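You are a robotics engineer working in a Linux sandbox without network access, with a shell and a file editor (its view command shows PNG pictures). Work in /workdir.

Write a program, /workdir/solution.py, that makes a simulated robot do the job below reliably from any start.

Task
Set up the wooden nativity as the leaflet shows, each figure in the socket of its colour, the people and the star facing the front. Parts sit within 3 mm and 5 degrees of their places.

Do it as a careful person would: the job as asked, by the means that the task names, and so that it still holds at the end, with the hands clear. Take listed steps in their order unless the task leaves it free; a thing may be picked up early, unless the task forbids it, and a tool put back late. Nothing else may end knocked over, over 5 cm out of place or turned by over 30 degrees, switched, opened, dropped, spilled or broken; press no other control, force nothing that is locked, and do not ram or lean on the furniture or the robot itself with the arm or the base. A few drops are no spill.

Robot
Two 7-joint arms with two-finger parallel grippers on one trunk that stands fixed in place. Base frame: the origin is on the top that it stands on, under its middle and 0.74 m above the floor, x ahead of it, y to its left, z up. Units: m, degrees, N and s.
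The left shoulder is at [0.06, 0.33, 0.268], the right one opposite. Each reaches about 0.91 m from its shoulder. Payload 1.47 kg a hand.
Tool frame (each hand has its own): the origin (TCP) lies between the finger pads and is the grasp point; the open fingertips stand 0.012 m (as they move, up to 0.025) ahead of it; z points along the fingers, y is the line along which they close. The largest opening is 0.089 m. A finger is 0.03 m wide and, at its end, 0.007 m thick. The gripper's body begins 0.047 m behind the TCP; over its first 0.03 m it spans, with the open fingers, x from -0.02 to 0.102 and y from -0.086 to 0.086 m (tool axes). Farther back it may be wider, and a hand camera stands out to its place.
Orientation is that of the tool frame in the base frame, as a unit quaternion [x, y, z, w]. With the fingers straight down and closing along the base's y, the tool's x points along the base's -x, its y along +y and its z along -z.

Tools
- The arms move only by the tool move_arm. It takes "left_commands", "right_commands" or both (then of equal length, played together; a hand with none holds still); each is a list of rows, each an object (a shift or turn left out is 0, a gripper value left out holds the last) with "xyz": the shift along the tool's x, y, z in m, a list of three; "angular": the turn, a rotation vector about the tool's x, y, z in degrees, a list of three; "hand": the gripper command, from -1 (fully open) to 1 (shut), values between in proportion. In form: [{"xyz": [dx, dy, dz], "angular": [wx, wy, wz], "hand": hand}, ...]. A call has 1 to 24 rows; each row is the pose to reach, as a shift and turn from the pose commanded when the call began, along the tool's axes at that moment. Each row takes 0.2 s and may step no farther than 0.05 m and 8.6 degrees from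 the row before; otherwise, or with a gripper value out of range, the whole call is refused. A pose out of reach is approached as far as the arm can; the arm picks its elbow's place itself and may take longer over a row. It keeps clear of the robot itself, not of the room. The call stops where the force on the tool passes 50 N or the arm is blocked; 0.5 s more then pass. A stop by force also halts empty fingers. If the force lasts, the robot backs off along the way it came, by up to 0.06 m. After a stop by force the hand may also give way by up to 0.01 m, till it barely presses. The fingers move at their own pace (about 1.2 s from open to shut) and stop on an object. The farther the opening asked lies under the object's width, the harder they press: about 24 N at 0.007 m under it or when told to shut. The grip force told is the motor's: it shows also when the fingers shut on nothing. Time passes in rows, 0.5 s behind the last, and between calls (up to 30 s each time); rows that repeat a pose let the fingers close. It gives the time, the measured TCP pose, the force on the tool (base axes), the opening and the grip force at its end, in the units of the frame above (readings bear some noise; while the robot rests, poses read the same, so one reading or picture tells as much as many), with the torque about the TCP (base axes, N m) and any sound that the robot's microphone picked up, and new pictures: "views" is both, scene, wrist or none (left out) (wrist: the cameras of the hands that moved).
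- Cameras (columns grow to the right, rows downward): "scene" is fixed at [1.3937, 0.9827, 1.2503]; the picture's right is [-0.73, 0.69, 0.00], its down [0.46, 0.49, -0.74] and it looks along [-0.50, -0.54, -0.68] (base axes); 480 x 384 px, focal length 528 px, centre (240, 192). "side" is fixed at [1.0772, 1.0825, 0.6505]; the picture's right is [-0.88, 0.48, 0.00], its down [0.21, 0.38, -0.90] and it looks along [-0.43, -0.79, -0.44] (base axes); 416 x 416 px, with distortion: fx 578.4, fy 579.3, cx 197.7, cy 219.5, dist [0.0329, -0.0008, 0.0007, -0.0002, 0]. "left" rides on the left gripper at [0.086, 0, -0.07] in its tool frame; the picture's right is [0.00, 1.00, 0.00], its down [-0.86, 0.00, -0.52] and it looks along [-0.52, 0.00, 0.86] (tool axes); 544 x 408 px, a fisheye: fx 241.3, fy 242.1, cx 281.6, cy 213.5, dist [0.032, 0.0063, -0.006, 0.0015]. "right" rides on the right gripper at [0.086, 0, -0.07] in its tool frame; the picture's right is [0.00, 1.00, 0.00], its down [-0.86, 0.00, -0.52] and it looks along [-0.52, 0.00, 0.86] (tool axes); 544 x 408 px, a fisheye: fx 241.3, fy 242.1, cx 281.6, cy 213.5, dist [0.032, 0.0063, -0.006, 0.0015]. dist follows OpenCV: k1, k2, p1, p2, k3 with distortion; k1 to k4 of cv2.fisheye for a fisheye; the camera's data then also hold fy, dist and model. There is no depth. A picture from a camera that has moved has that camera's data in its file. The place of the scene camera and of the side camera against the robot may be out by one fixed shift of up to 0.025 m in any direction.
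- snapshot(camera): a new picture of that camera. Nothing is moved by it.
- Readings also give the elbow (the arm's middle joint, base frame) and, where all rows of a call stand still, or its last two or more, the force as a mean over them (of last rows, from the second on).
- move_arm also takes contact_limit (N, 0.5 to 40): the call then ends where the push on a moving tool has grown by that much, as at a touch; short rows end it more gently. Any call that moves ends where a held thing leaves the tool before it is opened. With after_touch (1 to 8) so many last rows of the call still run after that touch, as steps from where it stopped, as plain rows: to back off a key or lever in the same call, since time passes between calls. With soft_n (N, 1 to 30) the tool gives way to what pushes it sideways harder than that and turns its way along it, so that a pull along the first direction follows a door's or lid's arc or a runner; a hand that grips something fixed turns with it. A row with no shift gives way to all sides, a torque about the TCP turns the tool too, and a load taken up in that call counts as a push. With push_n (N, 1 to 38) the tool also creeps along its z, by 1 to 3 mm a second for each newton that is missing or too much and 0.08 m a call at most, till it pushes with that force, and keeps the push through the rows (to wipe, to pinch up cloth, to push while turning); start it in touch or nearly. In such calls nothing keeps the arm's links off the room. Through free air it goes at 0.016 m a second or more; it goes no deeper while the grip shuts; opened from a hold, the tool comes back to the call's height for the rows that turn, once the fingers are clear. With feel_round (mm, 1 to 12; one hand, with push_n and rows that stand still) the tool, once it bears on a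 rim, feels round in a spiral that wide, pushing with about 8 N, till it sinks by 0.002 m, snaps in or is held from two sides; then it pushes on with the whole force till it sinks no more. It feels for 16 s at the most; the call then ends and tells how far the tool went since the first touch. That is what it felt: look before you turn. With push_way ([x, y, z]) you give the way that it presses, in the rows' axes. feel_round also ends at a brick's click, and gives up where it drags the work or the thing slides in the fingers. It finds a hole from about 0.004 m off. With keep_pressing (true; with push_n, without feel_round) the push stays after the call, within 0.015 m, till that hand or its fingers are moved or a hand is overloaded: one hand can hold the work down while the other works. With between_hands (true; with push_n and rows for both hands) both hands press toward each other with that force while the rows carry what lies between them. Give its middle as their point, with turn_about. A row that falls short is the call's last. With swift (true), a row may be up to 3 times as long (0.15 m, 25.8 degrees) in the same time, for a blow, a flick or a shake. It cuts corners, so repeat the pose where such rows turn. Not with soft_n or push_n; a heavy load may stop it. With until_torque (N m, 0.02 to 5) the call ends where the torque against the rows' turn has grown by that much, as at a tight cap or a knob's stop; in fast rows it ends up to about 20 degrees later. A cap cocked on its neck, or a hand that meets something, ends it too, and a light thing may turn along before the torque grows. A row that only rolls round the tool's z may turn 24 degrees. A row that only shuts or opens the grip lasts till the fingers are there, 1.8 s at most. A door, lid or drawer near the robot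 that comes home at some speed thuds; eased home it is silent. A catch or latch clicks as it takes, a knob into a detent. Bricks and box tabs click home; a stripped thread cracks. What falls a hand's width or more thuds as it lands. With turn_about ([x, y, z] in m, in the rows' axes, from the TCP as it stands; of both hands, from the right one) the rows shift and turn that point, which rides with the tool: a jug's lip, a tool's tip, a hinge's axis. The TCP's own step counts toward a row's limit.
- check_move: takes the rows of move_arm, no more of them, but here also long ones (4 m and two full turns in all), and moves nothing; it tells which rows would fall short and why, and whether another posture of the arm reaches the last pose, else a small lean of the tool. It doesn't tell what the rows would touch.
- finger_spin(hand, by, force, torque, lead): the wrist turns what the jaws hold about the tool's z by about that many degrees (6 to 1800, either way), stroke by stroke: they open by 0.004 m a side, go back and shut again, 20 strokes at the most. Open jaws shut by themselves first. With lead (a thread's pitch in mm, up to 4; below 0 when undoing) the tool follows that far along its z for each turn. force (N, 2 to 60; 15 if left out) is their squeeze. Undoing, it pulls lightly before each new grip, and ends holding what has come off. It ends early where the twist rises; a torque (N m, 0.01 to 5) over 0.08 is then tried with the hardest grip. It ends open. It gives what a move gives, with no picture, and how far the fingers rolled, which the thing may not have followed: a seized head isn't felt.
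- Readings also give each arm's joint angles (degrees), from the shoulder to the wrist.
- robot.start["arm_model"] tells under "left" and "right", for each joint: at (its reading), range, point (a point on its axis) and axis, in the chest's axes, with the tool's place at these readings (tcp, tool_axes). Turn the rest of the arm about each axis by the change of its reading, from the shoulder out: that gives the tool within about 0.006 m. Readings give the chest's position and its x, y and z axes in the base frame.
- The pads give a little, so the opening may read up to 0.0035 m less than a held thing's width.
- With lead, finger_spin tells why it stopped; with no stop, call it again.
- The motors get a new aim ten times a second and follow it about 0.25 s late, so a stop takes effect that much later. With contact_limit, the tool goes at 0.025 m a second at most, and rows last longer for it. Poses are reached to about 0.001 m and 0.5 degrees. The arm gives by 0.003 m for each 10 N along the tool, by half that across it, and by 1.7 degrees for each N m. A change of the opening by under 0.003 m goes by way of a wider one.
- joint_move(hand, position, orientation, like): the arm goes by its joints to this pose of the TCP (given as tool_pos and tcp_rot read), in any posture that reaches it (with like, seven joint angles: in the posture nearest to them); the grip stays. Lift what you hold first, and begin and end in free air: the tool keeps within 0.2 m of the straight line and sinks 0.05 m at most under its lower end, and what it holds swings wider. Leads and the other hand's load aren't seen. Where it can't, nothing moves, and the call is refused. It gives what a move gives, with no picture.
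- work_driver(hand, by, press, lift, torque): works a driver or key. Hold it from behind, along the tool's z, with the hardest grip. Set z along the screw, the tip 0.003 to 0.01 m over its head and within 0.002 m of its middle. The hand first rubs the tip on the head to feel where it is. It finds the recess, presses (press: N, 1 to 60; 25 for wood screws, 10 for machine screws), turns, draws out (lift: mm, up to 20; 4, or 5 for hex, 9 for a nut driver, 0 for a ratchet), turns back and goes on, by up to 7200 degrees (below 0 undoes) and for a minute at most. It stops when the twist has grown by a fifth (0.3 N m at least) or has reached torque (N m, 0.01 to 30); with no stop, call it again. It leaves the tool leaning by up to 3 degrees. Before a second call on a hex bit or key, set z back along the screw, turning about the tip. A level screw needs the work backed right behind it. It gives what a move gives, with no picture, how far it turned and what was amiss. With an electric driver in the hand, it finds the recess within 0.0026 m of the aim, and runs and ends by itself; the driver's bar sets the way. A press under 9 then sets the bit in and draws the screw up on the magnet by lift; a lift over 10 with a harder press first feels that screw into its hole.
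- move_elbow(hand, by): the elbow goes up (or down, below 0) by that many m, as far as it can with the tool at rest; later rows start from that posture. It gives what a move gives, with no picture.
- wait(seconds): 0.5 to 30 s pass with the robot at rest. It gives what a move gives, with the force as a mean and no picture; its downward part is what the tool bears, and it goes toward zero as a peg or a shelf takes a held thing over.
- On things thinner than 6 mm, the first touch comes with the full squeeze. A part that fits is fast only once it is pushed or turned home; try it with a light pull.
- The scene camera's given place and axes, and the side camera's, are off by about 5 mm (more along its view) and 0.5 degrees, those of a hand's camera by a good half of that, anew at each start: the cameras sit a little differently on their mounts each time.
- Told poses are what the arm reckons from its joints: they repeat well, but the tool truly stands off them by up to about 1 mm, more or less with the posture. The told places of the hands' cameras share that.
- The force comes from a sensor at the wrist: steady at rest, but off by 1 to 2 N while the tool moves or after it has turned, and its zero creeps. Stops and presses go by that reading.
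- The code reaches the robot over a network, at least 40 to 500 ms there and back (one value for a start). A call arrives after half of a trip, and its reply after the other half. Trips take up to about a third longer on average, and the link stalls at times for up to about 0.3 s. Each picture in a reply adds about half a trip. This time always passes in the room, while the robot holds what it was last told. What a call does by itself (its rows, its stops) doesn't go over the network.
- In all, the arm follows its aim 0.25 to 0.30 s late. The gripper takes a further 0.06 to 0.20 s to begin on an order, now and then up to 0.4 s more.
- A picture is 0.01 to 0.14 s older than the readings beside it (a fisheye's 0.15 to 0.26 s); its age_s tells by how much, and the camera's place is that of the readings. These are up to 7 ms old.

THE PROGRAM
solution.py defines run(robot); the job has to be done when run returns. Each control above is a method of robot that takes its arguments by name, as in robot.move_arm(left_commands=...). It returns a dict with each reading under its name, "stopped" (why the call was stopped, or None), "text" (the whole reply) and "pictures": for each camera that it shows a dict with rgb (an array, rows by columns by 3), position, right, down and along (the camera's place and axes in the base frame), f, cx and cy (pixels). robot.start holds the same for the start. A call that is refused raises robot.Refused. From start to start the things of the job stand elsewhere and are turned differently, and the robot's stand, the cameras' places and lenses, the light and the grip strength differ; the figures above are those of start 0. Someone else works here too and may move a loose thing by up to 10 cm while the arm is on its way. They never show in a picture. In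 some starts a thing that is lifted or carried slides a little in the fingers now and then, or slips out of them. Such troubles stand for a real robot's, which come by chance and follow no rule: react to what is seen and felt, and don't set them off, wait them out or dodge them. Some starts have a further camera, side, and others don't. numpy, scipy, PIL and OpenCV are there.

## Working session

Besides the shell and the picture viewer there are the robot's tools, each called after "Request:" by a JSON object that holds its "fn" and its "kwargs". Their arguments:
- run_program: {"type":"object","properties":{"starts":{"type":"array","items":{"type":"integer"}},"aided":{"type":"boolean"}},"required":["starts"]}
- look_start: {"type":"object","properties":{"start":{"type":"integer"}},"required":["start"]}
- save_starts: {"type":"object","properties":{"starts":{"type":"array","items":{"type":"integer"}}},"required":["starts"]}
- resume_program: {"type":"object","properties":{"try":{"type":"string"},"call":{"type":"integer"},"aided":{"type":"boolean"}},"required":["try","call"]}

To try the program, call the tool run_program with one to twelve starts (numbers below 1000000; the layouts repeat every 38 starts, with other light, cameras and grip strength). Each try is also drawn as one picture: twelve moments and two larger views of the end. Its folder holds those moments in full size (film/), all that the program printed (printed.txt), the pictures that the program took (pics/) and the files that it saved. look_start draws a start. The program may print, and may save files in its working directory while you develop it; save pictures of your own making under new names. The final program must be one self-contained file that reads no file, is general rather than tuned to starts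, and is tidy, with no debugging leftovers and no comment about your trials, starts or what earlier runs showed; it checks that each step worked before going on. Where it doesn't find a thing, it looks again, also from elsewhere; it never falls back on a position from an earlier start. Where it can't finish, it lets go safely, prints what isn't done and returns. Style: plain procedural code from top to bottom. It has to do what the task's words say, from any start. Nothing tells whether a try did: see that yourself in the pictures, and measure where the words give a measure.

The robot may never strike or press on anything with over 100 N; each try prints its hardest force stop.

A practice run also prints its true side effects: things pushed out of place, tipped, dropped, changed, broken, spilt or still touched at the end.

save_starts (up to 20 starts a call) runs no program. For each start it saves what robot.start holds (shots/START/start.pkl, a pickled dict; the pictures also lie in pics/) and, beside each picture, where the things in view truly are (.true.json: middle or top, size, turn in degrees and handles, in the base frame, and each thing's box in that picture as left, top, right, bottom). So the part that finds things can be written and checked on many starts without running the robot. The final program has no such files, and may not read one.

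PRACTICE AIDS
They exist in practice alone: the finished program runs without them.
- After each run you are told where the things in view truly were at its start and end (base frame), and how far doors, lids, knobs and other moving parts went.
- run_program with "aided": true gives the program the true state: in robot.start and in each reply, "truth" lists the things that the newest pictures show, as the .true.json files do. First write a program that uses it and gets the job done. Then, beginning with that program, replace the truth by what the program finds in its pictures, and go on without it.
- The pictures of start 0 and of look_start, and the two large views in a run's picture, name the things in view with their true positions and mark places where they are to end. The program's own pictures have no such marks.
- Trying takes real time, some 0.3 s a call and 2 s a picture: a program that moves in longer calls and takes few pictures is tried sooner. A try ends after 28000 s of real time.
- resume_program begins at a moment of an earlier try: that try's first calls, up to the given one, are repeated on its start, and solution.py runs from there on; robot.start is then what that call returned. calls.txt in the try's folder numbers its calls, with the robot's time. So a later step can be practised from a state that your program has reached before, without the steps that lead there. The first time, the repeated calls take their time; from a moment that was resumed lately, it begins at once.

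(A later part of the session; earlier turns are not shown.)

View /workdir/pics/scene0.png

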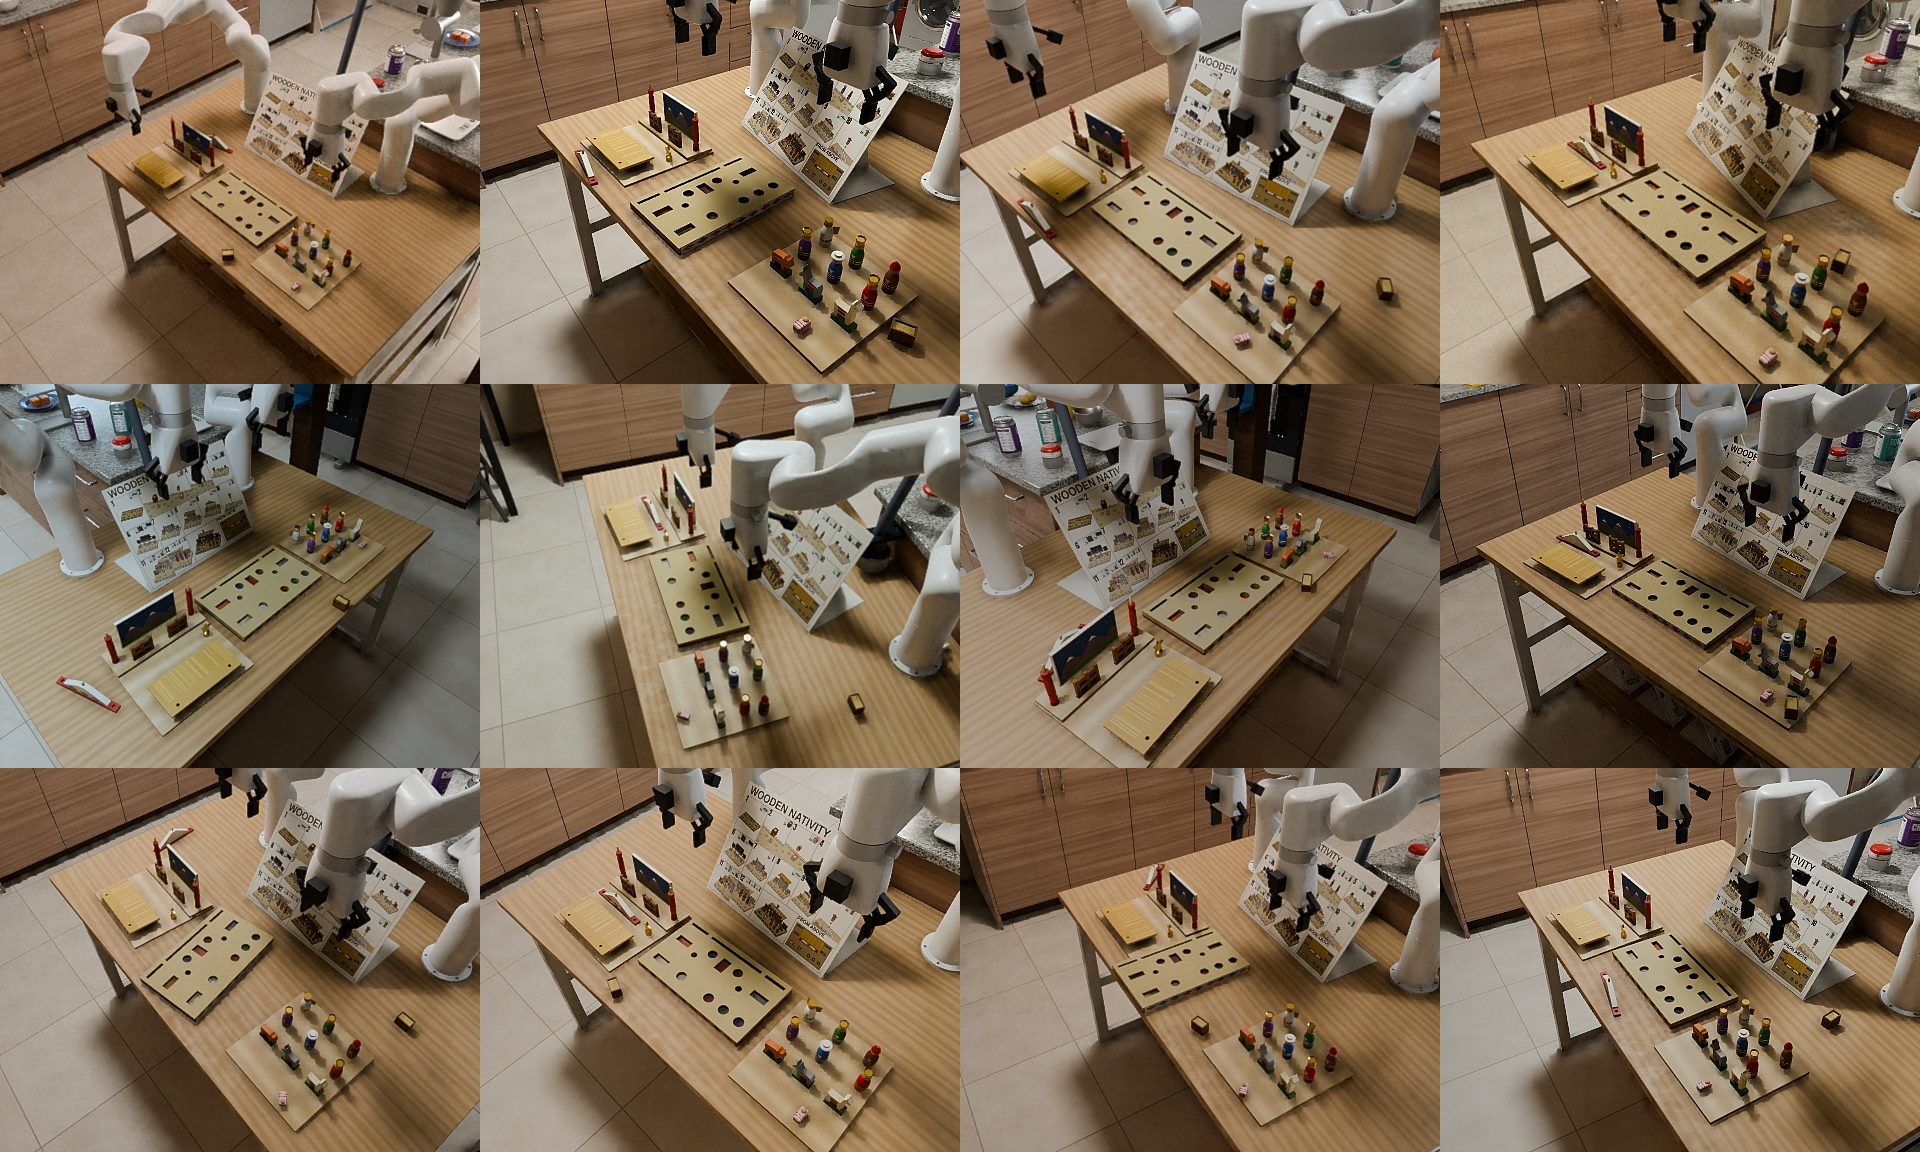

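```bash
cd /workdir; cat > cam.py <<'E'
import numpy as np, cv2
def cam_R(c): return np.array([c['right'],c['down'],c['along']],float).T
def project(c,P):
    p=(np.asarray(P,float)-np.asarray(c['position']))@cam_R(c)
    fx=c['f'];fy=c.get('fy',fx)
    if c.get('model')=='fisheye':
        r=np.hypot(p[...,0],p[...,1])+1e-12; th=np.arctan2(r,p[...,2]); k=c['dist'];t2=th*th
        d=th*(1+t2*(k[0]+t2*(k[1]+t2*(k[2]+t2*k[3]))))/r
        x=p[...,0]*d;y=p[...,1]*d
    else:
        x=p[...,0]/p[...,2];y=p[...,1]/p[...,2]
        if 'dist' in c:
            k=c['dist'];r2=x*x+y*y;d=1+r2*(k[0]+r2*(k[1]+r2*k[4]))
            x,y=x*d+2*k[2]*x*y+k[3]*(r2+2*x*x),y*d+k[2]*(r2+2*y*y)+2*k[3]*x*y
    return np.stack([fx*x+c['cx'],fy*y+c['cy']],-1)
def rays(c,uv):
    uv=np.asarray(uv,float);fx=c['f'];fy=c.get('fy',fx)
    x=(uv[...,0]-c['cx'])/fx;y=(uv[...,1]-c['cy'])/fy
    if c.get('model')=='fisheye':
        rd=np.hypot(x,y)+1e-12;th=rd.copy();k=c['dist']
        for _ in range(8):
            t2=th*th;th=rd/(1+t2*(k[0]+t2*(k[1]+t2*(k[2]+t2*k[3]))))
        d=np.stack([x/rd*np.sin(th),y/rd*np.sin(th),np.cos(th)],-1)
    else:
        if 'dist' in c:
            k=c['dist'];x0,y0=x,y
            for _ in range(8):
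                r2=x*x+y*y;d=1+r2*(k[0]+r2*k[1]);x,y=x0/d,y0/d
        d=np.stack([x,y,np.ones_like(x)],-1);d/=np.linalg.norm(d,axis=-1,keepdims=True)
    return d@cam_R(c).T
def onplane(c,uv,z):
    d=rays(c,uv);o=np.asarray(c['position']);return o+d*((z-o[2])/d[...,2])[...,None]
def tri(cs,uvs):
    A=np.zeros((3,3));b=np.zeros(3)
    for c,uv in zip(cs,uvs):
        d=rays(c,uv);M=np.eye(3)-np.outer(d,d);A+=M;b+=M@np.asarray(c['position'])
    return np.linalg.solve(A,b)
E
python3 - <<'E'
from cam import *
import pickle
P=lambda s:pickle.load(open(f'/workdir/shots/{s}/start.pkl','rb'))['pictures']
p=P(0)
print(onplane(p['side'],[[345,267],[235,202]],0))
d=rays(p['side'],[405,140]);o=p['side']['position'];y=onplane(p['side'],[345,267],0)[1];print(o+d*(y-o[1])/d[1])
p=P(2)
print(onplane(p['scene'],[[1294-960,227],[1168-960,143]],0))
p=P(9)
print(onplane(p['scene'],[[822-480,982-768],[707-480,885-768]],0))
for s in range(0,38,3):
    p=P(s);print(s,[(k,v['f'],v['cx'],v['cy'],v['rgb'].shape[:2]) for k,v in p.items()],p['left']['dist'])
    d=pickle.load(open(f'/workdir/shots/{s}/start.pkl','rb'))
    print(p['left']['position']-d['left_tool_pos'],p['right']['position']-d['right_tool_pos'],p['left']['along'],d['left_tcp_rot'],d['arm_model']['left']['point'][0])
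E
```

```text
[[ 0.26536221  0.27141988  0.        ]
 [ 0.29269473 -0.14056818  0.        ]]
[0.14302865 0.27141988 0.27099526]
[[ 0.29224812  0.2465607   0.        ]
 [ 0.27333665 -0.21163449  0.        ]]
[[ 0.36533174  0.16822359  0.        ]
 [ 0.31203075 -0.25709406  0.        ]]
0 [('scene', 527.5, 240.0, 192.0, (384, 480)), ('right', 241.3, 281.6, 213.5, (408, 544)), ('left', 241.3, 281.6, 213.5, (408, 544)), ('side', 578.4, 197.7, 219.5, (416, 416))] [ 0.032   0.0063 -0.006   0.0015]
[-0.0865 -0.0008  0.0698] [-0.086   0.0004  0.0694] [ 0.5171  0.0019 -0.8559] [-0.001, 1.0, 0.0, 0.0] [0.06, 0.33, 0.0]
3 [('scene', 438.8, 240.0, 192.0, (384, 480)), ('right', 241.3, 281.6, 213.5, (408, 544)), ('left', 241.3, 281.6, 213.5, (408, 544)), ('side', 462.6, 197.7, 219.5, (416, 416))] [ 0.032   0.0063 -0.006   0.0015]
[-0.0871 -0.001   0.0697] [-0.0855  0.0002  0.0695] [ 5.173e-01  6.000e-04 -8.558e-01] [0.0, 1.0, -0.001, 0.0] [0.06, 0.33, 0.0]
6 [('scene', 426.6, 240.0, 192.0, (384, 480)), ('right', 241.3, 281.6, 213.5, (408, 544)), ('left', 241.3, 281.6, 213.5, (408, 544)), ('side', 578.4, 197.7, 219.5, (416, 416))] [ 0.032   0.0063 -0.006   0.0015]
[-0.0862 -0.0009  0.0697] [-0.0861  0.0004  0.0692] [ 5.166e-01  4.000e-04 -8.562e-01] [0.0, 1.0, 0.0, 0.0] [0.06, 0.33, 0.0]
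9 [('scene', 429.7, 240.0, 192.0, (384, 480)), ('right', 241.3, 281.6, 213.5, (408, 544)), ('left', 241.3, 281.6, 213.5, (408, 544)), ('side', 458.2, 197.7, 219.5, (416, 416))] [ 0.032   0.0063 -0.006   0.0015]
[-0.0875  0.      0.0695] [-0.0858 -0.0003  0.0691] [ 0.519   0.003  -0.8547] [0.002, 1.0, 0.003, 0.001] [0.06, 0.33, 0.0]
12 [('scene', 413.9, 240.0, 192.0, (384, 480)), ('right', 241.3, 281.6, 213.5, (408, 544)), ('left', 241.3, 281.6, 213.5, (408, 544)), ('side', 578.4, 197.7, 219.5, (416, 416))] [ 0.032   0.0063 -0.006   0.0015]
[-0.0872  0.001   0.0695] [-0.0865 -0.0008  0.0692] [ 5.199e-01  2.000e-04 -8.541e-01] [0.001, 1.0, 0.001, 0.002] [0.06, 0.33, 0.0]
15 [('scene', 379.8, 240.0, 192.0, (384, 480)), ('right', 241.3, 281.6, 213.5, (408, 544)), ('left', 241.3, 281.6, 213.5, (408, 544)), ('side', 508.3, 197.7, 219.5, (416, 416))] [ 0.032   0.0063 -0.006   0.0015]
[-0.0876  0.0005  0.0696] [-0.086  -0.0007  0.0695] [ 0.5168 -0.0015 -0.8562] [-0.001, 1.0, 0.0, 0.0] [0.06, 0.33, 0.0]
18 [('scene', 380.6, 240.0, 192.0, (384, 480)), ('right', 241.3, 281.6, 213.5, (408, 544)), ('left', 241.3, 281.6, 213.5, (408, 544)), ('side', 441.9, 197.7, 219.5, (416, 416))] [ 0.032   0.0063 -0.006   0.0015]
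[-0.0869 -0.0014  0.0699] [-0.0863  0.0008  0.0685] [ 5.179e-01  3.000e-04 -8.555e-01] [0.0, 1.0, 0.0, 0.0] [0.06, 0.33, 0.0]
21 [('scene', 427.7, 240.0, 192.0, (384, 480)), ('right', 241.3, 281.6, 213.5, (408, 544)), ('left', 241.3, 281.6, 213.5, (408, 544)), ('side', 381.8, 197.7, 219.5, (416, 416))] [ 0.032   0.0063 -0.006   0.0015]
[-0.0859 -0.0013  0.0696] [-0.0862  0.001   0.0688] [ 0.5179 -0.0009 -0.8554] [0.0, 1.0, 0.0, 0.0] [0.06, 0.33, 0.0]
24 [('scene', 401.4, 240.0, 192.0, (384, 480)), ('right', 241.3, 281.6, 213.5, (408, 544)), ('left', 241.3, 281.6, 213.5, (408, 544)), ('side', 470.3, 197.7, 219.5, (416, 416))] [ 0.032   0.0063 -0.006   0.0015]
[-0.0866  0.0009  0.0697] [-0.0865 -0.0006  0.0693] [ 0.518  -0.0018 -0.8554] [0.0, 1.0, 0.0, 0.0] [0.06, 0.33, 0.0]
27 [('scene', 527.5, 240.0, 192.0, (384, 480)), ('right', 241.3, 281.6, 213.5, (408, 544)), ('left', 241.3, 281.6, 213.5, (408, 544)), ('side', 515.8, 197.7, 219.5, (416, 416))] [ 0.032   0.0063 -0.006   0.0015]
[-0.0855 -0.0003  0.0697] [-0.0866  0.0005  0.0692] [ 0.5167  0.001  -0.8562] [0.0, 1.0, 0.001, 0.0] [0.06, 0.33, 0.0]
30 [('scene', 441.8, 240.0, 192.0, (384, 480)), ('right', 241.3, 281.6, 213.5, (408, 544)), ('left', 241.3, 281.6, 213.5, (408, 544)), ('side', 440.6, 197.7, 219.5, (416, 416))] [ 0.032   0.0063 -0.006   0.0015]
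[-0.0862  0.0011  0.0699] [-0.0867 -0.0004  0.0696] [ 0.5161 -0.0014 -0.8565] [0.001, 1.0, -0.001, -0.001] [0.06, 0.33, 0.0]
33 [('scene', 438.0, 240.0, 192.0, (384, 480)), ('right', 241.3, 281.6, 213.5, (408, 544)), ('left', 241.3, 281.6, 213.5, (408, 544)), ('side', 578.4, 197.7, 219.5, (416, 416))] [ 0.032   0.0063 -0.006   0.0015]
[-0.0849 -0.0003  0.0697] [-0.0867  0.0003  0.069 ] [ 5.163e-01 -2.000e-04 -8.564e-01] [0.0, 1.0, 0.0, 0.0] [0.06, 0.33, 0.0]
36 [('scene', 527.5, 240.0, 192.0, (384, 480)), ('right', 241.3, 281.6, 213.5, (408, 544)), ('left', 241.3, 281.6, 213.5, (408, 544)), ('side', 504.8, 197.7, 219.5, (416, 416))] [ 0.032   0.0063 -0.006   0.0015]
[-0.0856 -0.001   0.0697] [-0.0861  0.0007  0.0691] [ 0.5174  0.0023 -0.8557] [0.001, 1.0, 0.002, 0.0] [0.06, 0.33, 0.0]
```

```bash
cd /workdir; mkdir -p dev; cat > dev/base0.py <<'E'
import numpy as np, cv2, pickle, os
from scipy.spatial.transform import Rotation as Rot
S={}
def rot(yaw,pitch=0,roll=0):
    return (Rot.from_euler('z',yaw,degrees=True)*Rot.from_euler('x',180,degrees=True)*Rot.from_euler('y',pitch,degrees=True)*Rot.from_euler('x',roll,degrees=True)).as_matrix()
def meas(r,h): return np.array(r[h+'_tool_pos']),Rot.from_quat(r[h+'_tcp_rot']).as_matrix()
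def init(robot):
    S['robot']=robot;S['r']=robot.start;S['pics']=[]
    for h in('left','right'):
        S[h]=dict(zip('pR',meas(robot.start,h)));S[h]['a']=np.array([-180. if h=='left' else 180.,0,0])
def go(h,p,a=None,hand=None,step=0.04,**kw):
    s=S[h];p=np.array(p,float);a=s['a'] if a is None else np.array(list(a)+[0]*(3-len(a)),float)
    n=int(max(1,np.ceil(np.linalg.norm(p-s['p'])/step),np.ceil(np.abs(a-s['a']).sum()/7.5)))
    way=[(s['p']+(p-s['p'])*i/n,rot(*(s['a']+(a-s['a'])*i/n))) for i in range(1,n+1)]
    for k in range(0,n,24):
        rows=[{'xyz':(s['R'].T@(q-s['p'])).tolist(),'angular':Rot.from_matrix(s['R'].T@R).as_rotvec(degrees=True).tolist()} for q,R in way[k:k+24]]
        if hand is not None:
            for w in rows:w['hand']=hand
        r=S['r']=S['robot'].move_arm(**{h+'_commands':rows},**kw)
        s['p'],s['R']=way[k:k+24][-1]
        if r['stopped']:
            print('STOP',r['text']);s['p'],s['R']=meas(r,h);break
    s['a']=a
    m,R=meas(r,h)
    print(h,p,a,'err',np.round((m-p)*1000,1),np.round(Rot.from_matrix(R@rot(*a).T).as_rotvec(degrees=True),2),r[h+'_joint angles'],r['time'])
    return r
def snap(h):
    r=S['robot'].snapshot(camera=h);S['pics'].append((h,r['pictures'][h],{k:v for k,v in S['r'].items() if k!='pictures'}));return r
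def save(): pickle.dump(S['pics'],open('pics.pkl','wb'))
E
cat dev/base0.py - > solution.py <<'E'
def run(robot):
    init(robot)
    print(os.getcwd())
    r=go('left',[0.45,0.2,0.3],[0]);print(r['text'])
    go('left',[0.40,0.06,0.26],[0,-34]);r=snap('left');print(r['text'],r.keys())
    R=rot(0,-34);off=R@np.array([0.086,0,-0.07]);n=np.array([0.9,0,0.42])
    for t in (0.85,0.55,0.25):
        for y in (-0.08,0.01,0.10,0.20):
            c=np.array([0.275-0.13*t,y,0.28*t])+n*0.155
            go('left',c-off);robot.wait(seconds=0.5);snap('left')
    go('left',[0.40,0.06,0.26],[0,-34])
    for p in ([0.48,0.065,0.2],[0.5,0.14,0.10],[0.5,-0.01,0.10],[0.5,0.2,0.2],[0.52,0.37,0.2],[0.52,0.37,0.13],[0.6,0.37,0.13],[0.68,0.37,0.13],[0.68,0.23,0.08]):
        go('left',p,[0]);snap('left')
    go('left',[0.45,0.4,0.3])
    go('right',[0.5,-0.3,0.3],[0])
    for p in ([0.48,-0.26,0.25],[0.42,-0.26,0.16],[0.55,-0.26,0.15],[0.55,-0.16,0.1],[0.62,-0.26,0.1],[0.72,-0.26,0.06]):
        go('right',p,[0]);snap('right')
    save()
E
```

```text
(no output)
```

Request:
{"fn": "run_program", "kwargs": {"starts": [0], "aided": true}}

```text
start 0: the program ran to its end; ended at 92 s after 72 calls; force stops 0; side effects: none; picture: runs/003_start0/film.png
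truly, at the start (base frame, m): nativity plinth middle [0.513, 0.065, 0.01], turned 90.0 degrees; painted back wall middle [0.428, -0.267, 0.057], turned 90.0 degrees; little fence middle [0.478, -0.317, 0.036], turned 90.0 degrees; stable post middle [0.453, -0.377, 0.066], turned 90.0 degrees; little fence middle [0.478, -0.217, 0.036], turned 90.0 degrees; stable post middle [0.452, -0.157, 0.066], turned 90.0 degrees; straw roof middle [0.615, -0.266, 0.031], turned 90.0 degrees; flowered gable middle [0.351, -0.26, 0.027], turned -81.0 degrees; gilt star middle [0.509, -0.151, 0.03], turned -59.0 degrees; mother figure middle [0.513, 0.37, 0.042], turned 90.0 degrees; father figure middle [0.462, 0.459, 0.042], turned 113.0 degrees; angel figure middle [0.452, 0.295, 0.042], turned 90.0 degrees; red king figure middle [0.529, 0.444, 0.042], turned 87.0 degrees; green king figure middle [0.453, 0.37, 0.042], turned 90.0 degrees; purple king figure middle [0.513, 0.295, 0.042], turned 90.0 degrees; llama figure middle [0.573, 0.447, 0.044], turned 90.0 degrees
truly, at the end (base frame, m): nativity plinth middle [0.513, 0.065, 0.01], turned 90.0 degrees; painted back wall middle [0.428, -0.267, 0.057], turned 90.0 degrees; little fence middle [0.478, -0.317, 0.036], turned 90.0 degrees; stable post middle [0.453, -0.377, 0.066], turned 90.0 degrees; little fence middle [0.478, -0.217, 0.036], turned 90.0 degrees; stable post middle [0.452, -0.157, 0.066], turned 90.0 degrees; straw roof middle [0.615, -0.266, 0.031], turned 90.0 degrees; flowered gable middle [0.351, -0.26, 0.027], turned -81.0 degrees; gilt star middle [0.509, -0.151, 0.03], turned -59.0 degrees; mother figure middle [0.513, 0.37, 0.042], turned 90.0 degrees; father figure middle [0.462, 0.459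, 0.042], turned 113.0 degrees; angel figure middle [0.452, 0.295, 0.042], turned 90.0 degrees; red king figure middle [0.529, 0.444, 0.042], turned 87.0 degrees; green king figure middle [0.453, 0.37, 0.042], turned 90.0 degrees; purple king figure middle [0.513, 0.295, 0.042], turned 90.0 degrees; llama figure middle [0.573, 0.447, 0.044], turned 90.0 degrees
796] [  0. -34.   0.] err [-0.5  0.2 -0.2] [-0.11  0.08  0.03] [62.5, 1.4, -28.4, 134.5, 19.8, 74.4, 23.4] 43.1
left [0.27155927 0.2        0.12515796] [  0. -34.   0.] err [-0.8  0.7 -0.7] [-0.11  0.08  0.03] [58.9, -8.9, -37.7, 143.7, 7.6, 75.2, 19.1] 46.3
left [0.4  0.06 0.26] [  0. -34.   0.] err [-0.1 -0.4  0. ] [-0.03  0.08 -0.11] [56.4, 19.3, -33.0, 90.7, 23.2, 105.1, 21.4] 50.0
left [0.48  0.065 0.2  ] [0. 0. 0.] err [ 0.6  0.3 -0.3] [-0.11  0.23  0.11] [64.3, 8.1, -33.7, 113.5, 5.4, 60.0, 28.3] 51.7
left [0.5  0.14 0.1 ] [0. 0. 0.] err [-0.1  0.1 -0.2] [-0.23  0.23  0.11] [60.0, 15.2, -37.7, 124.5, 13.6, 44.3, 13.5] 53.7
left [ 0.5  -0.01  0.1 ] [0. 0. 0.] err [ 0.  -0.2  0.1] [0.   0.11 0.23] [63.6, 27.9, -29.3, 105.5, 17.2, 51.0, 26.4] 55.7
left [0.5 0.2 0.2] [0. 0. 0.] err [ 0.4 -0.6 -0.2] [-0.11  0.11  0.11] [58.4, -0.2, -41.9, 122.0, 0.0, 58.3, 16.6] 58.9
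left [0.52 0.37 0.2 ] [0. 0. 0.] err [ 0.4 -0.8 -0.2] [-0.34  0.11  0.11] [45.4, 0.6, -50.6, 121.3, 0.8, 58.5, -5.5] 61.1
left [0.52 0.37 0.13] [0. 0. 0.] err [-0.3 -0.2  0. ] [0.11 0.23 0.11] [48.0, 10.1, -54.1, 126.8, 10.9, 47.9, -12.9] 62.7
left [0.6  0.37 0.13] [0. 0. 0.] err [0.1 0.2 0.9] [0.11 0.   0.11] [36.5, 26.9, -46.1, 107.4, 23.2, 55.5, -19.8] 65.1
left [0.68 0.37 0.13] [0. 0. 0.] err [ 0.7  0.1 -0.4] [0.11 0.23 0.23] [25.0, 41.6, -39.7, 83.6, 27.8, 65.0, -19.3] 66.9
left [0.68 0.23 0.08] [0. 0. 0.] err [-0.1  0.9  0.4] [0.23 0.11 0.23] [35.8, 46.0, -36.6, 84.1, 29.5, 59.9, -7.2] 68.9
left [0.45 0.4  0.3 ] [0. 0. 0.] err [-0.4  0.6 -0.1] [ 0.11 -0.23  0.  ] [47.3, -26.1, -47.5, 121.1, -19.5, 77.7, 7.1] 72.1
right [ 0.5 -0.3  0.3] [0. 0. 0.] err [ 0.1 -0.2  0.1] [ 0.   -0.11 -0.23] [-50.1, -11.9, 49.2, 113.0, 9.3, 74.9, -3.6] 77.7
right [ 0.48 -0.26  0.25] [0. 0. 0.] err [-0.5 -0.4 -0.1] [ 0.   -0.11 -0.11] [-46.2, -15.3, 51.1, 123.0, 12.9, 67.3, -1.1] 79.0
right [ 0.42 -0.26  0.16] [0. 0. 0.] err [-0.6 -0.3  0.2] [ 0.   -0.11 -0.11] [-41.3, -23.2, 50.5, 143.4, 22.1, 53.8, -6.6] 80.8
right [ 0.55 -0.26  0.15] [0. 0. 0.] err [ 0.2 -0.3 -0.2] [0. 0. 0.] [-45.0, 17.2, 56.4, 117.9, -17.7, 53.7, 20.9] 83.1
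right [ 0.55 -0.16  0.1 ] [0. 0. 0.] err [ 0.7 -0.8  0.2] [ 0.   -0.11 -0.11] [-27.9, 28.2, 51.2, 114.4, -28.4, 50.6, 38.7] 85.6
right [ 0.62 -0.26  0.1 ] [0. 0. 0.] err [-0.5  0.1  0.2] [ 0.   -0.11  0.  ] [-32.6, 35.5, 46.9, 102.7, -30.9, 55.5, 27.2] 88.4
right [ 0.72 -0.26  0.06] [0. 0. 0.] err [ 0.6 -0.5  0.8] [ 0.   -0.11  0.  ] [-17.6, 55.8, 38.1, 71.1, -34.5, 64.2, 22.8] 91.0
```

```bash
cd /workdir; ls runs/003_start0 runs/003_start0/pics; head -c 5000 runs/003_start0/printed.txt; head runs/003_start0/calls.txt
```

```text
runs/003_start0:
calls.txt
film
film.png
pics
pics.pkl
printed.txt
solution.py

runs/003_start0/pics:
000_left.json
000_left.png
000_right.json
000_right.png
000_scene.json
000_scene.png
000_side.json
000_side.png
004_left.json
004_left.png
008_left.json
008_left.png
011_left.json
011_left.png
015_left.json
015_left.png
018_left.json
018_left.png
022_left.json
022_left.png
025_left.json
025_left.png
029_left.json
029_left.png
032_left.json
032_left.png
036_left.json
036_left.png
039_left.json
039_left.png
043_left.json
043_left.png
046_left.json
046_left.png
050_left.json
050_left.png
052_left.json
052_left.png
055_left.json
055_left.png
057_left.json
057_left.png
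060_left.json
060_left.png
062_left.json
062_left.png
064_left.json
064_left.png
067_left.json
067_left.png
069_left.json
069_left.png
075_right.json
075_right.png
077_right.json
077_right.png
080_right.json
080_right.png
082_right.json
082_right.png
085_right.json
085_right.png
087_right.json
087_right.png
/workdir/runs/003_start0
left [0.45 0.2  0.3 ] [0. 0. 0.] err [-0.1  0.1  0.1] [0.23 0.11 0.23] [52.9, -15.4, -30.4, 118.7, -8.2, 75.0, 25.7] 5.5
time: 5.5
left_tool_pos: [0.4499, 0.2001, 0.3001]
left_tcp_rot: [1.0, 0.002, -0.001, -0.002]
left_wrist_force: [-0.4, 0.2, 0.2]
left_torque: [0.05, -0.25, 0.01]
left_grip_width: 0.0888
left_finger_force: 0.0
left_joint angles: [52.9, -15.4, -30.4, 118.7, -8.2, 75.0, 25.7]
left_elbow: [0.0611, 0.373, 0.563]
right_tool_pos: [0.6653, -0.3303, 0.216]
right_tcp_rot: [0.0, 1.0, 0.0, 0.0]
right_wrist_force: [-0.2, -0.1, 0.0]
right_torque: [0.0, -0.03, 0.0]
right_grip_width: 0.0888
right_finger_force: 0.1
right_joint angles: [-40.4, 41.1, 59.7, 80.6, -35.5, 78.2, -159.9]
right_elbow: [0.2509, -0.433, 0.4711]
left joints allow a turn about the tool's z of: [250.0, -150.0]
chest position: [-0.0, -0.0001, 0.2681]
chest axes: [[1.0, 0.0, 0.0], [0.0, 1.0, 0.0], [0.0, 0.0, 1.0]]
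left [0.4  0.06 0.26] [  0. -34.   0.] err [-0.2  0.  -0.1] [ 0.15 -0.17 -0.29] [52.5, 18.2, -27.9, 91.1, 21.6, 104.2, 22.6] 7.3
taken dict_keys(['stopped', 'text', 'taken', 'truth', 'pictures'])
left [ 0.19355927 -0.08        0.29315796] [  0. -34.   0.] err [-0.5  0.1 -0.1] [ 0.22 -0.03 -0.07] [68.9, 3.8, -13.0, 104.4, 28.4, 92.5, 51.8] 9.9
left [0.19355927 0.01       0.29315796] [  0. -34.   0.] err [-0.5  0.7 -0.3] [-0.03  0.08 -0.11] [71.1, -10.9, -20.0, 119.5, 22.6, 92.7, 48.7] 13.2
left [0.19355927 0.1        0.29315796] [  0. -34.   0.] err [-0.5  0.6 -0.3] [-0.11  0.08  0.03] [65.2, -24.5, -21.5, 130.4, 15.8, 96.4, 45.8] 16.2
left [0.19355927 0.2        0.29315796] [  0. -34.   0.] err [-0.5  0.7 -0.9] [-0.22  0.08  0.07] [59.4, -38.3, -26.7, 137.7, 6.0, 103.8, 41.7] 19.3
left [ 0.23255927 -0.08        0.20915796] [  0. -34.   0.] err [-0.8  0.  -0.5] [ 0.08  0.19 -0.14] [72.5, 12.1, -20.8, 107.9, 30.3, 85.2, 41.9] 23.6
left [0.23255927 0.01       0.20915796] [  0. -34.   0.] err [-0.5  0.5 -0.5] [ 0.    0.08 -0.  ] [69.1, -1.4, -22.7, 123.3, 23.6, 83.5, 38.4] 26.8
left [0.23255927 0.1        0.20915796] [  0. -34.   0.] err [-0.9  0.9 -0.6] [-0.11  0.08  0.03] [63.2, -14.1, -25.0, 134.9, 15.5, 84.9, 35.2] 29.8
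left [0.23255927 0.2        0.20915796] [  0. -34.   0.] err [-0.7  0.9 -0.7] [-0.22  0.08  0.07] [56.7, -26.7, -31.1, 143.2, 4.0, 89.7, 30.9] 32.9
left [ 0.27155927 -0.08        0.12515796] [  0. -34.   0.] err [-0.5  0.  -1. ] [ 0.22  0.19 -0.07] [69.8, 23.6, -22.1, 106.8, 33.6, 79.3, 32.7] 37.0
left [0.27155927 0.01       0.12515796] [  0. -34.   0.] err [-0.6  0.8  0.1] [-0.22  0.08  0.07] [67.2, 11.7, -24.9, 122.7, 27.8, 75.8, 27.6] 40.0
left [0.27155927 0.1        0.12515796] [  0. -34.   0.] err [-0.5  0.2 -0.2] [-0.11  0.08  0.03] [62.5, 1.4, -28.4, 134.5, 19.8, 74.4, 23.4] 43.1
left [0.27155927 0.2        0.12515796] [  0. -34.   0.] err [-0.8  0.7 -0.7] [-0.11  0.08  0.03] [58.9, -8.9, -37.7, 143.7, 7.6, 75.2, 19.1] 46.3
left [0.4  0.06 0.26] [  0. -34.   0.] err [-0.1 -0.4  0. ] [-0.03  0.08 -0.11] [56.4, 19.3, -33.0, 90.7, 23.2, 105.1, 21.4] 50.0
left [0.48  0.065 0.2  ] [0. 0. 0.] err [ 0.6  0.3 -0.3] [-0.11  0.23  0.11] [64.3, 8.1, -33.7, 113.5, 5.4, 60.0, 28.3] 51.7
left [0.5  0.14 0.1 ] [0. 0. 0.] err [-0.1  0.1 -0.2] [-0.23  0.23  0.11] [60.0, 15.2, -37.7, 124.5, 13.6, 44.3, 13.5] 53.7
left [ 0.5  -0.01  0.1 ] [0. 0. 0.] err [ 0.  -0.2  0.1] [0.   0.11 0.23] [63.6, 27.9, -29.3, 105.5, 17.2, 51.0, 26.4] 55.7
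left [0.5 0.2 0.2] [0. 0. 0.] err [ 0.4 -0.6 -0.2] [-0.11  0.11  0.11] [58.4, -0.2, -41.9, 122.0, 0.0, 58.3, 16.6] 58.9
left [0.52 0.37 0.2 ] [0. 0. 0.] err [ 0.4 -0.8 -0.2] [-0.34  0.11  0.11] [45.4, 0.6, -50.6, 121.3, 0.8, 58.5, -5.5] 61.1
left [0.52 0.37 0.13] [0. 0. 0.] err [-0.3 -0.2  0. ] [0.11 0.23 0.11] [48.0, 10.1, -54.1, 126.8, 10.9, 47.9, -12.9] 62.7
left [0.6  0.37 0.13] [0. 0. 0.] err [0.1 0.2 0.9] [0.11 0.   0.11] [36.5, 26.9, -46.1, 107.4, 23.2, 55.5, -19.8] 65.1
left [0.68 0.37 0.13] [0. 0. 0.] err [ 0.7  0.1 -0.4] [0.11 0.23 0.23] [25.0, 41.6, -39.7, 83.6, 27.8, 65.0, -19.3] 66.9
left [0.68 0.23 0.08] [0. 0. 0.] err [-0.1  0.9  0.4] [0.23 0.11 0.23] [35.8, 46.0, -36.6, 84.1, 29.5, 59.9, -7.2] 68.9
left [0.45 0.4  0.3 ] [0. 0. 0.] err [-0.4  0.6 -0.1] [ 0.11 -0.23  0.  ] [47.3, -26.1, -47.5, 121.1, -19.5, 77.7, 7.1] 72.1
right [ 0.5 -0.3  0.3] [0. 0. 0.] err [ 0.1 -0.2  0.1] [ 0.   -0.11 -0.23] [-50.1, -11.9, 49.2, 113.0, 9.3, 74.9, -3.6] 77.7
right [ 0.48 -0.26  0.25] [0. 0. 0.] err [-0.5 -0.4 -0.1] [ 0.   -0.11 -0.11] [-46.2, -15.3, 51.1, 123.0, 12.9, 67.3, -1.1] 79.0
right [ 0.42 -0.26  0.16] [0. 0. 0.] err [-0.6 -0.3  0.2] [ 0.   -0.11 -0.11] [-41.3, -23.2, 50.5, 143.4, 22.1, 53.8, -6.6] 80.8
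right [ 0.55 -0.26  0.15] [0. 0. 0.] err [ 0.2 -0.3 -0.2] [0. 0. 0.] [-45.0, 17.2, 56.4, 117.9, -17.7, 53.7, 20.9] 83.1
right [ 0.55 -0.16  0.1 ] [0. 0. 0.] err [ 0.7 -0.8  0.2] [ 0.   -0.11 -0.11] [-27.9, 28.2, 51.2, 114.4, -28.4, 50.6, 38.7] 85.6
right [ 0.62 -0.26  0.1 ] [0. 0. 0.] err [-0.5  0.1  0.2] [ 0.   -0.11  0.  ] [-32.6, 35.5, 46.9, 102.7, -30.9, 51 5.5 s move_arm
2 7.3 s move_arm
3 7.6 s snapshot
4 9.9 s move_arm
5 11.2 s wait
6 11.5 s snapshot
7 13.2 s move_arm
8 14.4 s wait
9 14.7 s snapshot
10 16.2 s move_arm
```

View /workdir/runs/003_start0/film.png

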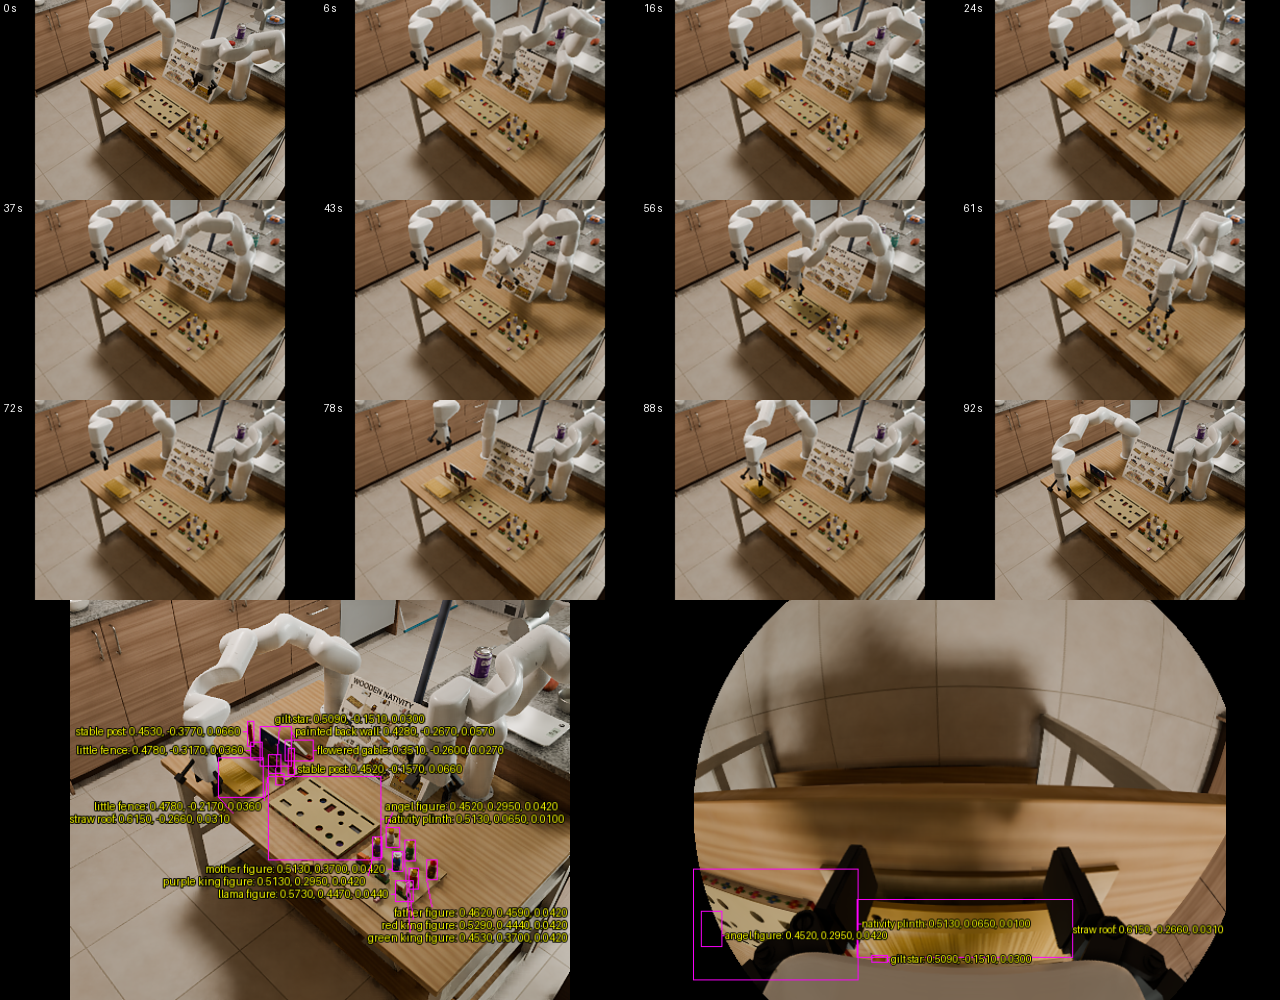

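```bash
cd /workdir; python3 - <<'E'
from cam import *
import pickle
from PIL import Image
P=pickle.load(open('runs/003_start0/pics.pkl','rb'))
def rect(c,y0,y1,t0,t1,res=0.0003):
    ys=np.arange(y0,y1,res);L=np.hypot(.13,.28);ts=np.arange(t1*L,t0*L,-res)/L
    Y,T=np.meshgrid(ys,ts);W=np.stack([.275-.13*T,Y,.28*T],-1)
    uv=project(c,W).astype('f4');return cv2.remap(c['rgb'],uv[...,0],uv[...,1],cv2.INTER_CUBIC)
Image.fromarray(np.rot90(P[0][1]['rgb'],2)).resize((1088,816),Image.LANCZOS).save('pics/a.png')
for i,t in enumerate((0.85,0.55,0.25)):
    ims=[rect(P[1+i*4+j][1],y-.1,y+.1,t-.32,t+.2,0.00022)[:720,:900] for j,y in enumerate((-0.08,0.01,0.10,0.20))]
    Image.fromarray(np.vstack([np.hstack(ims[:2]),np.hstack(ims[2:])])).save(f'pics/leaf{i}.png')
E
```

```text
(no output)
```

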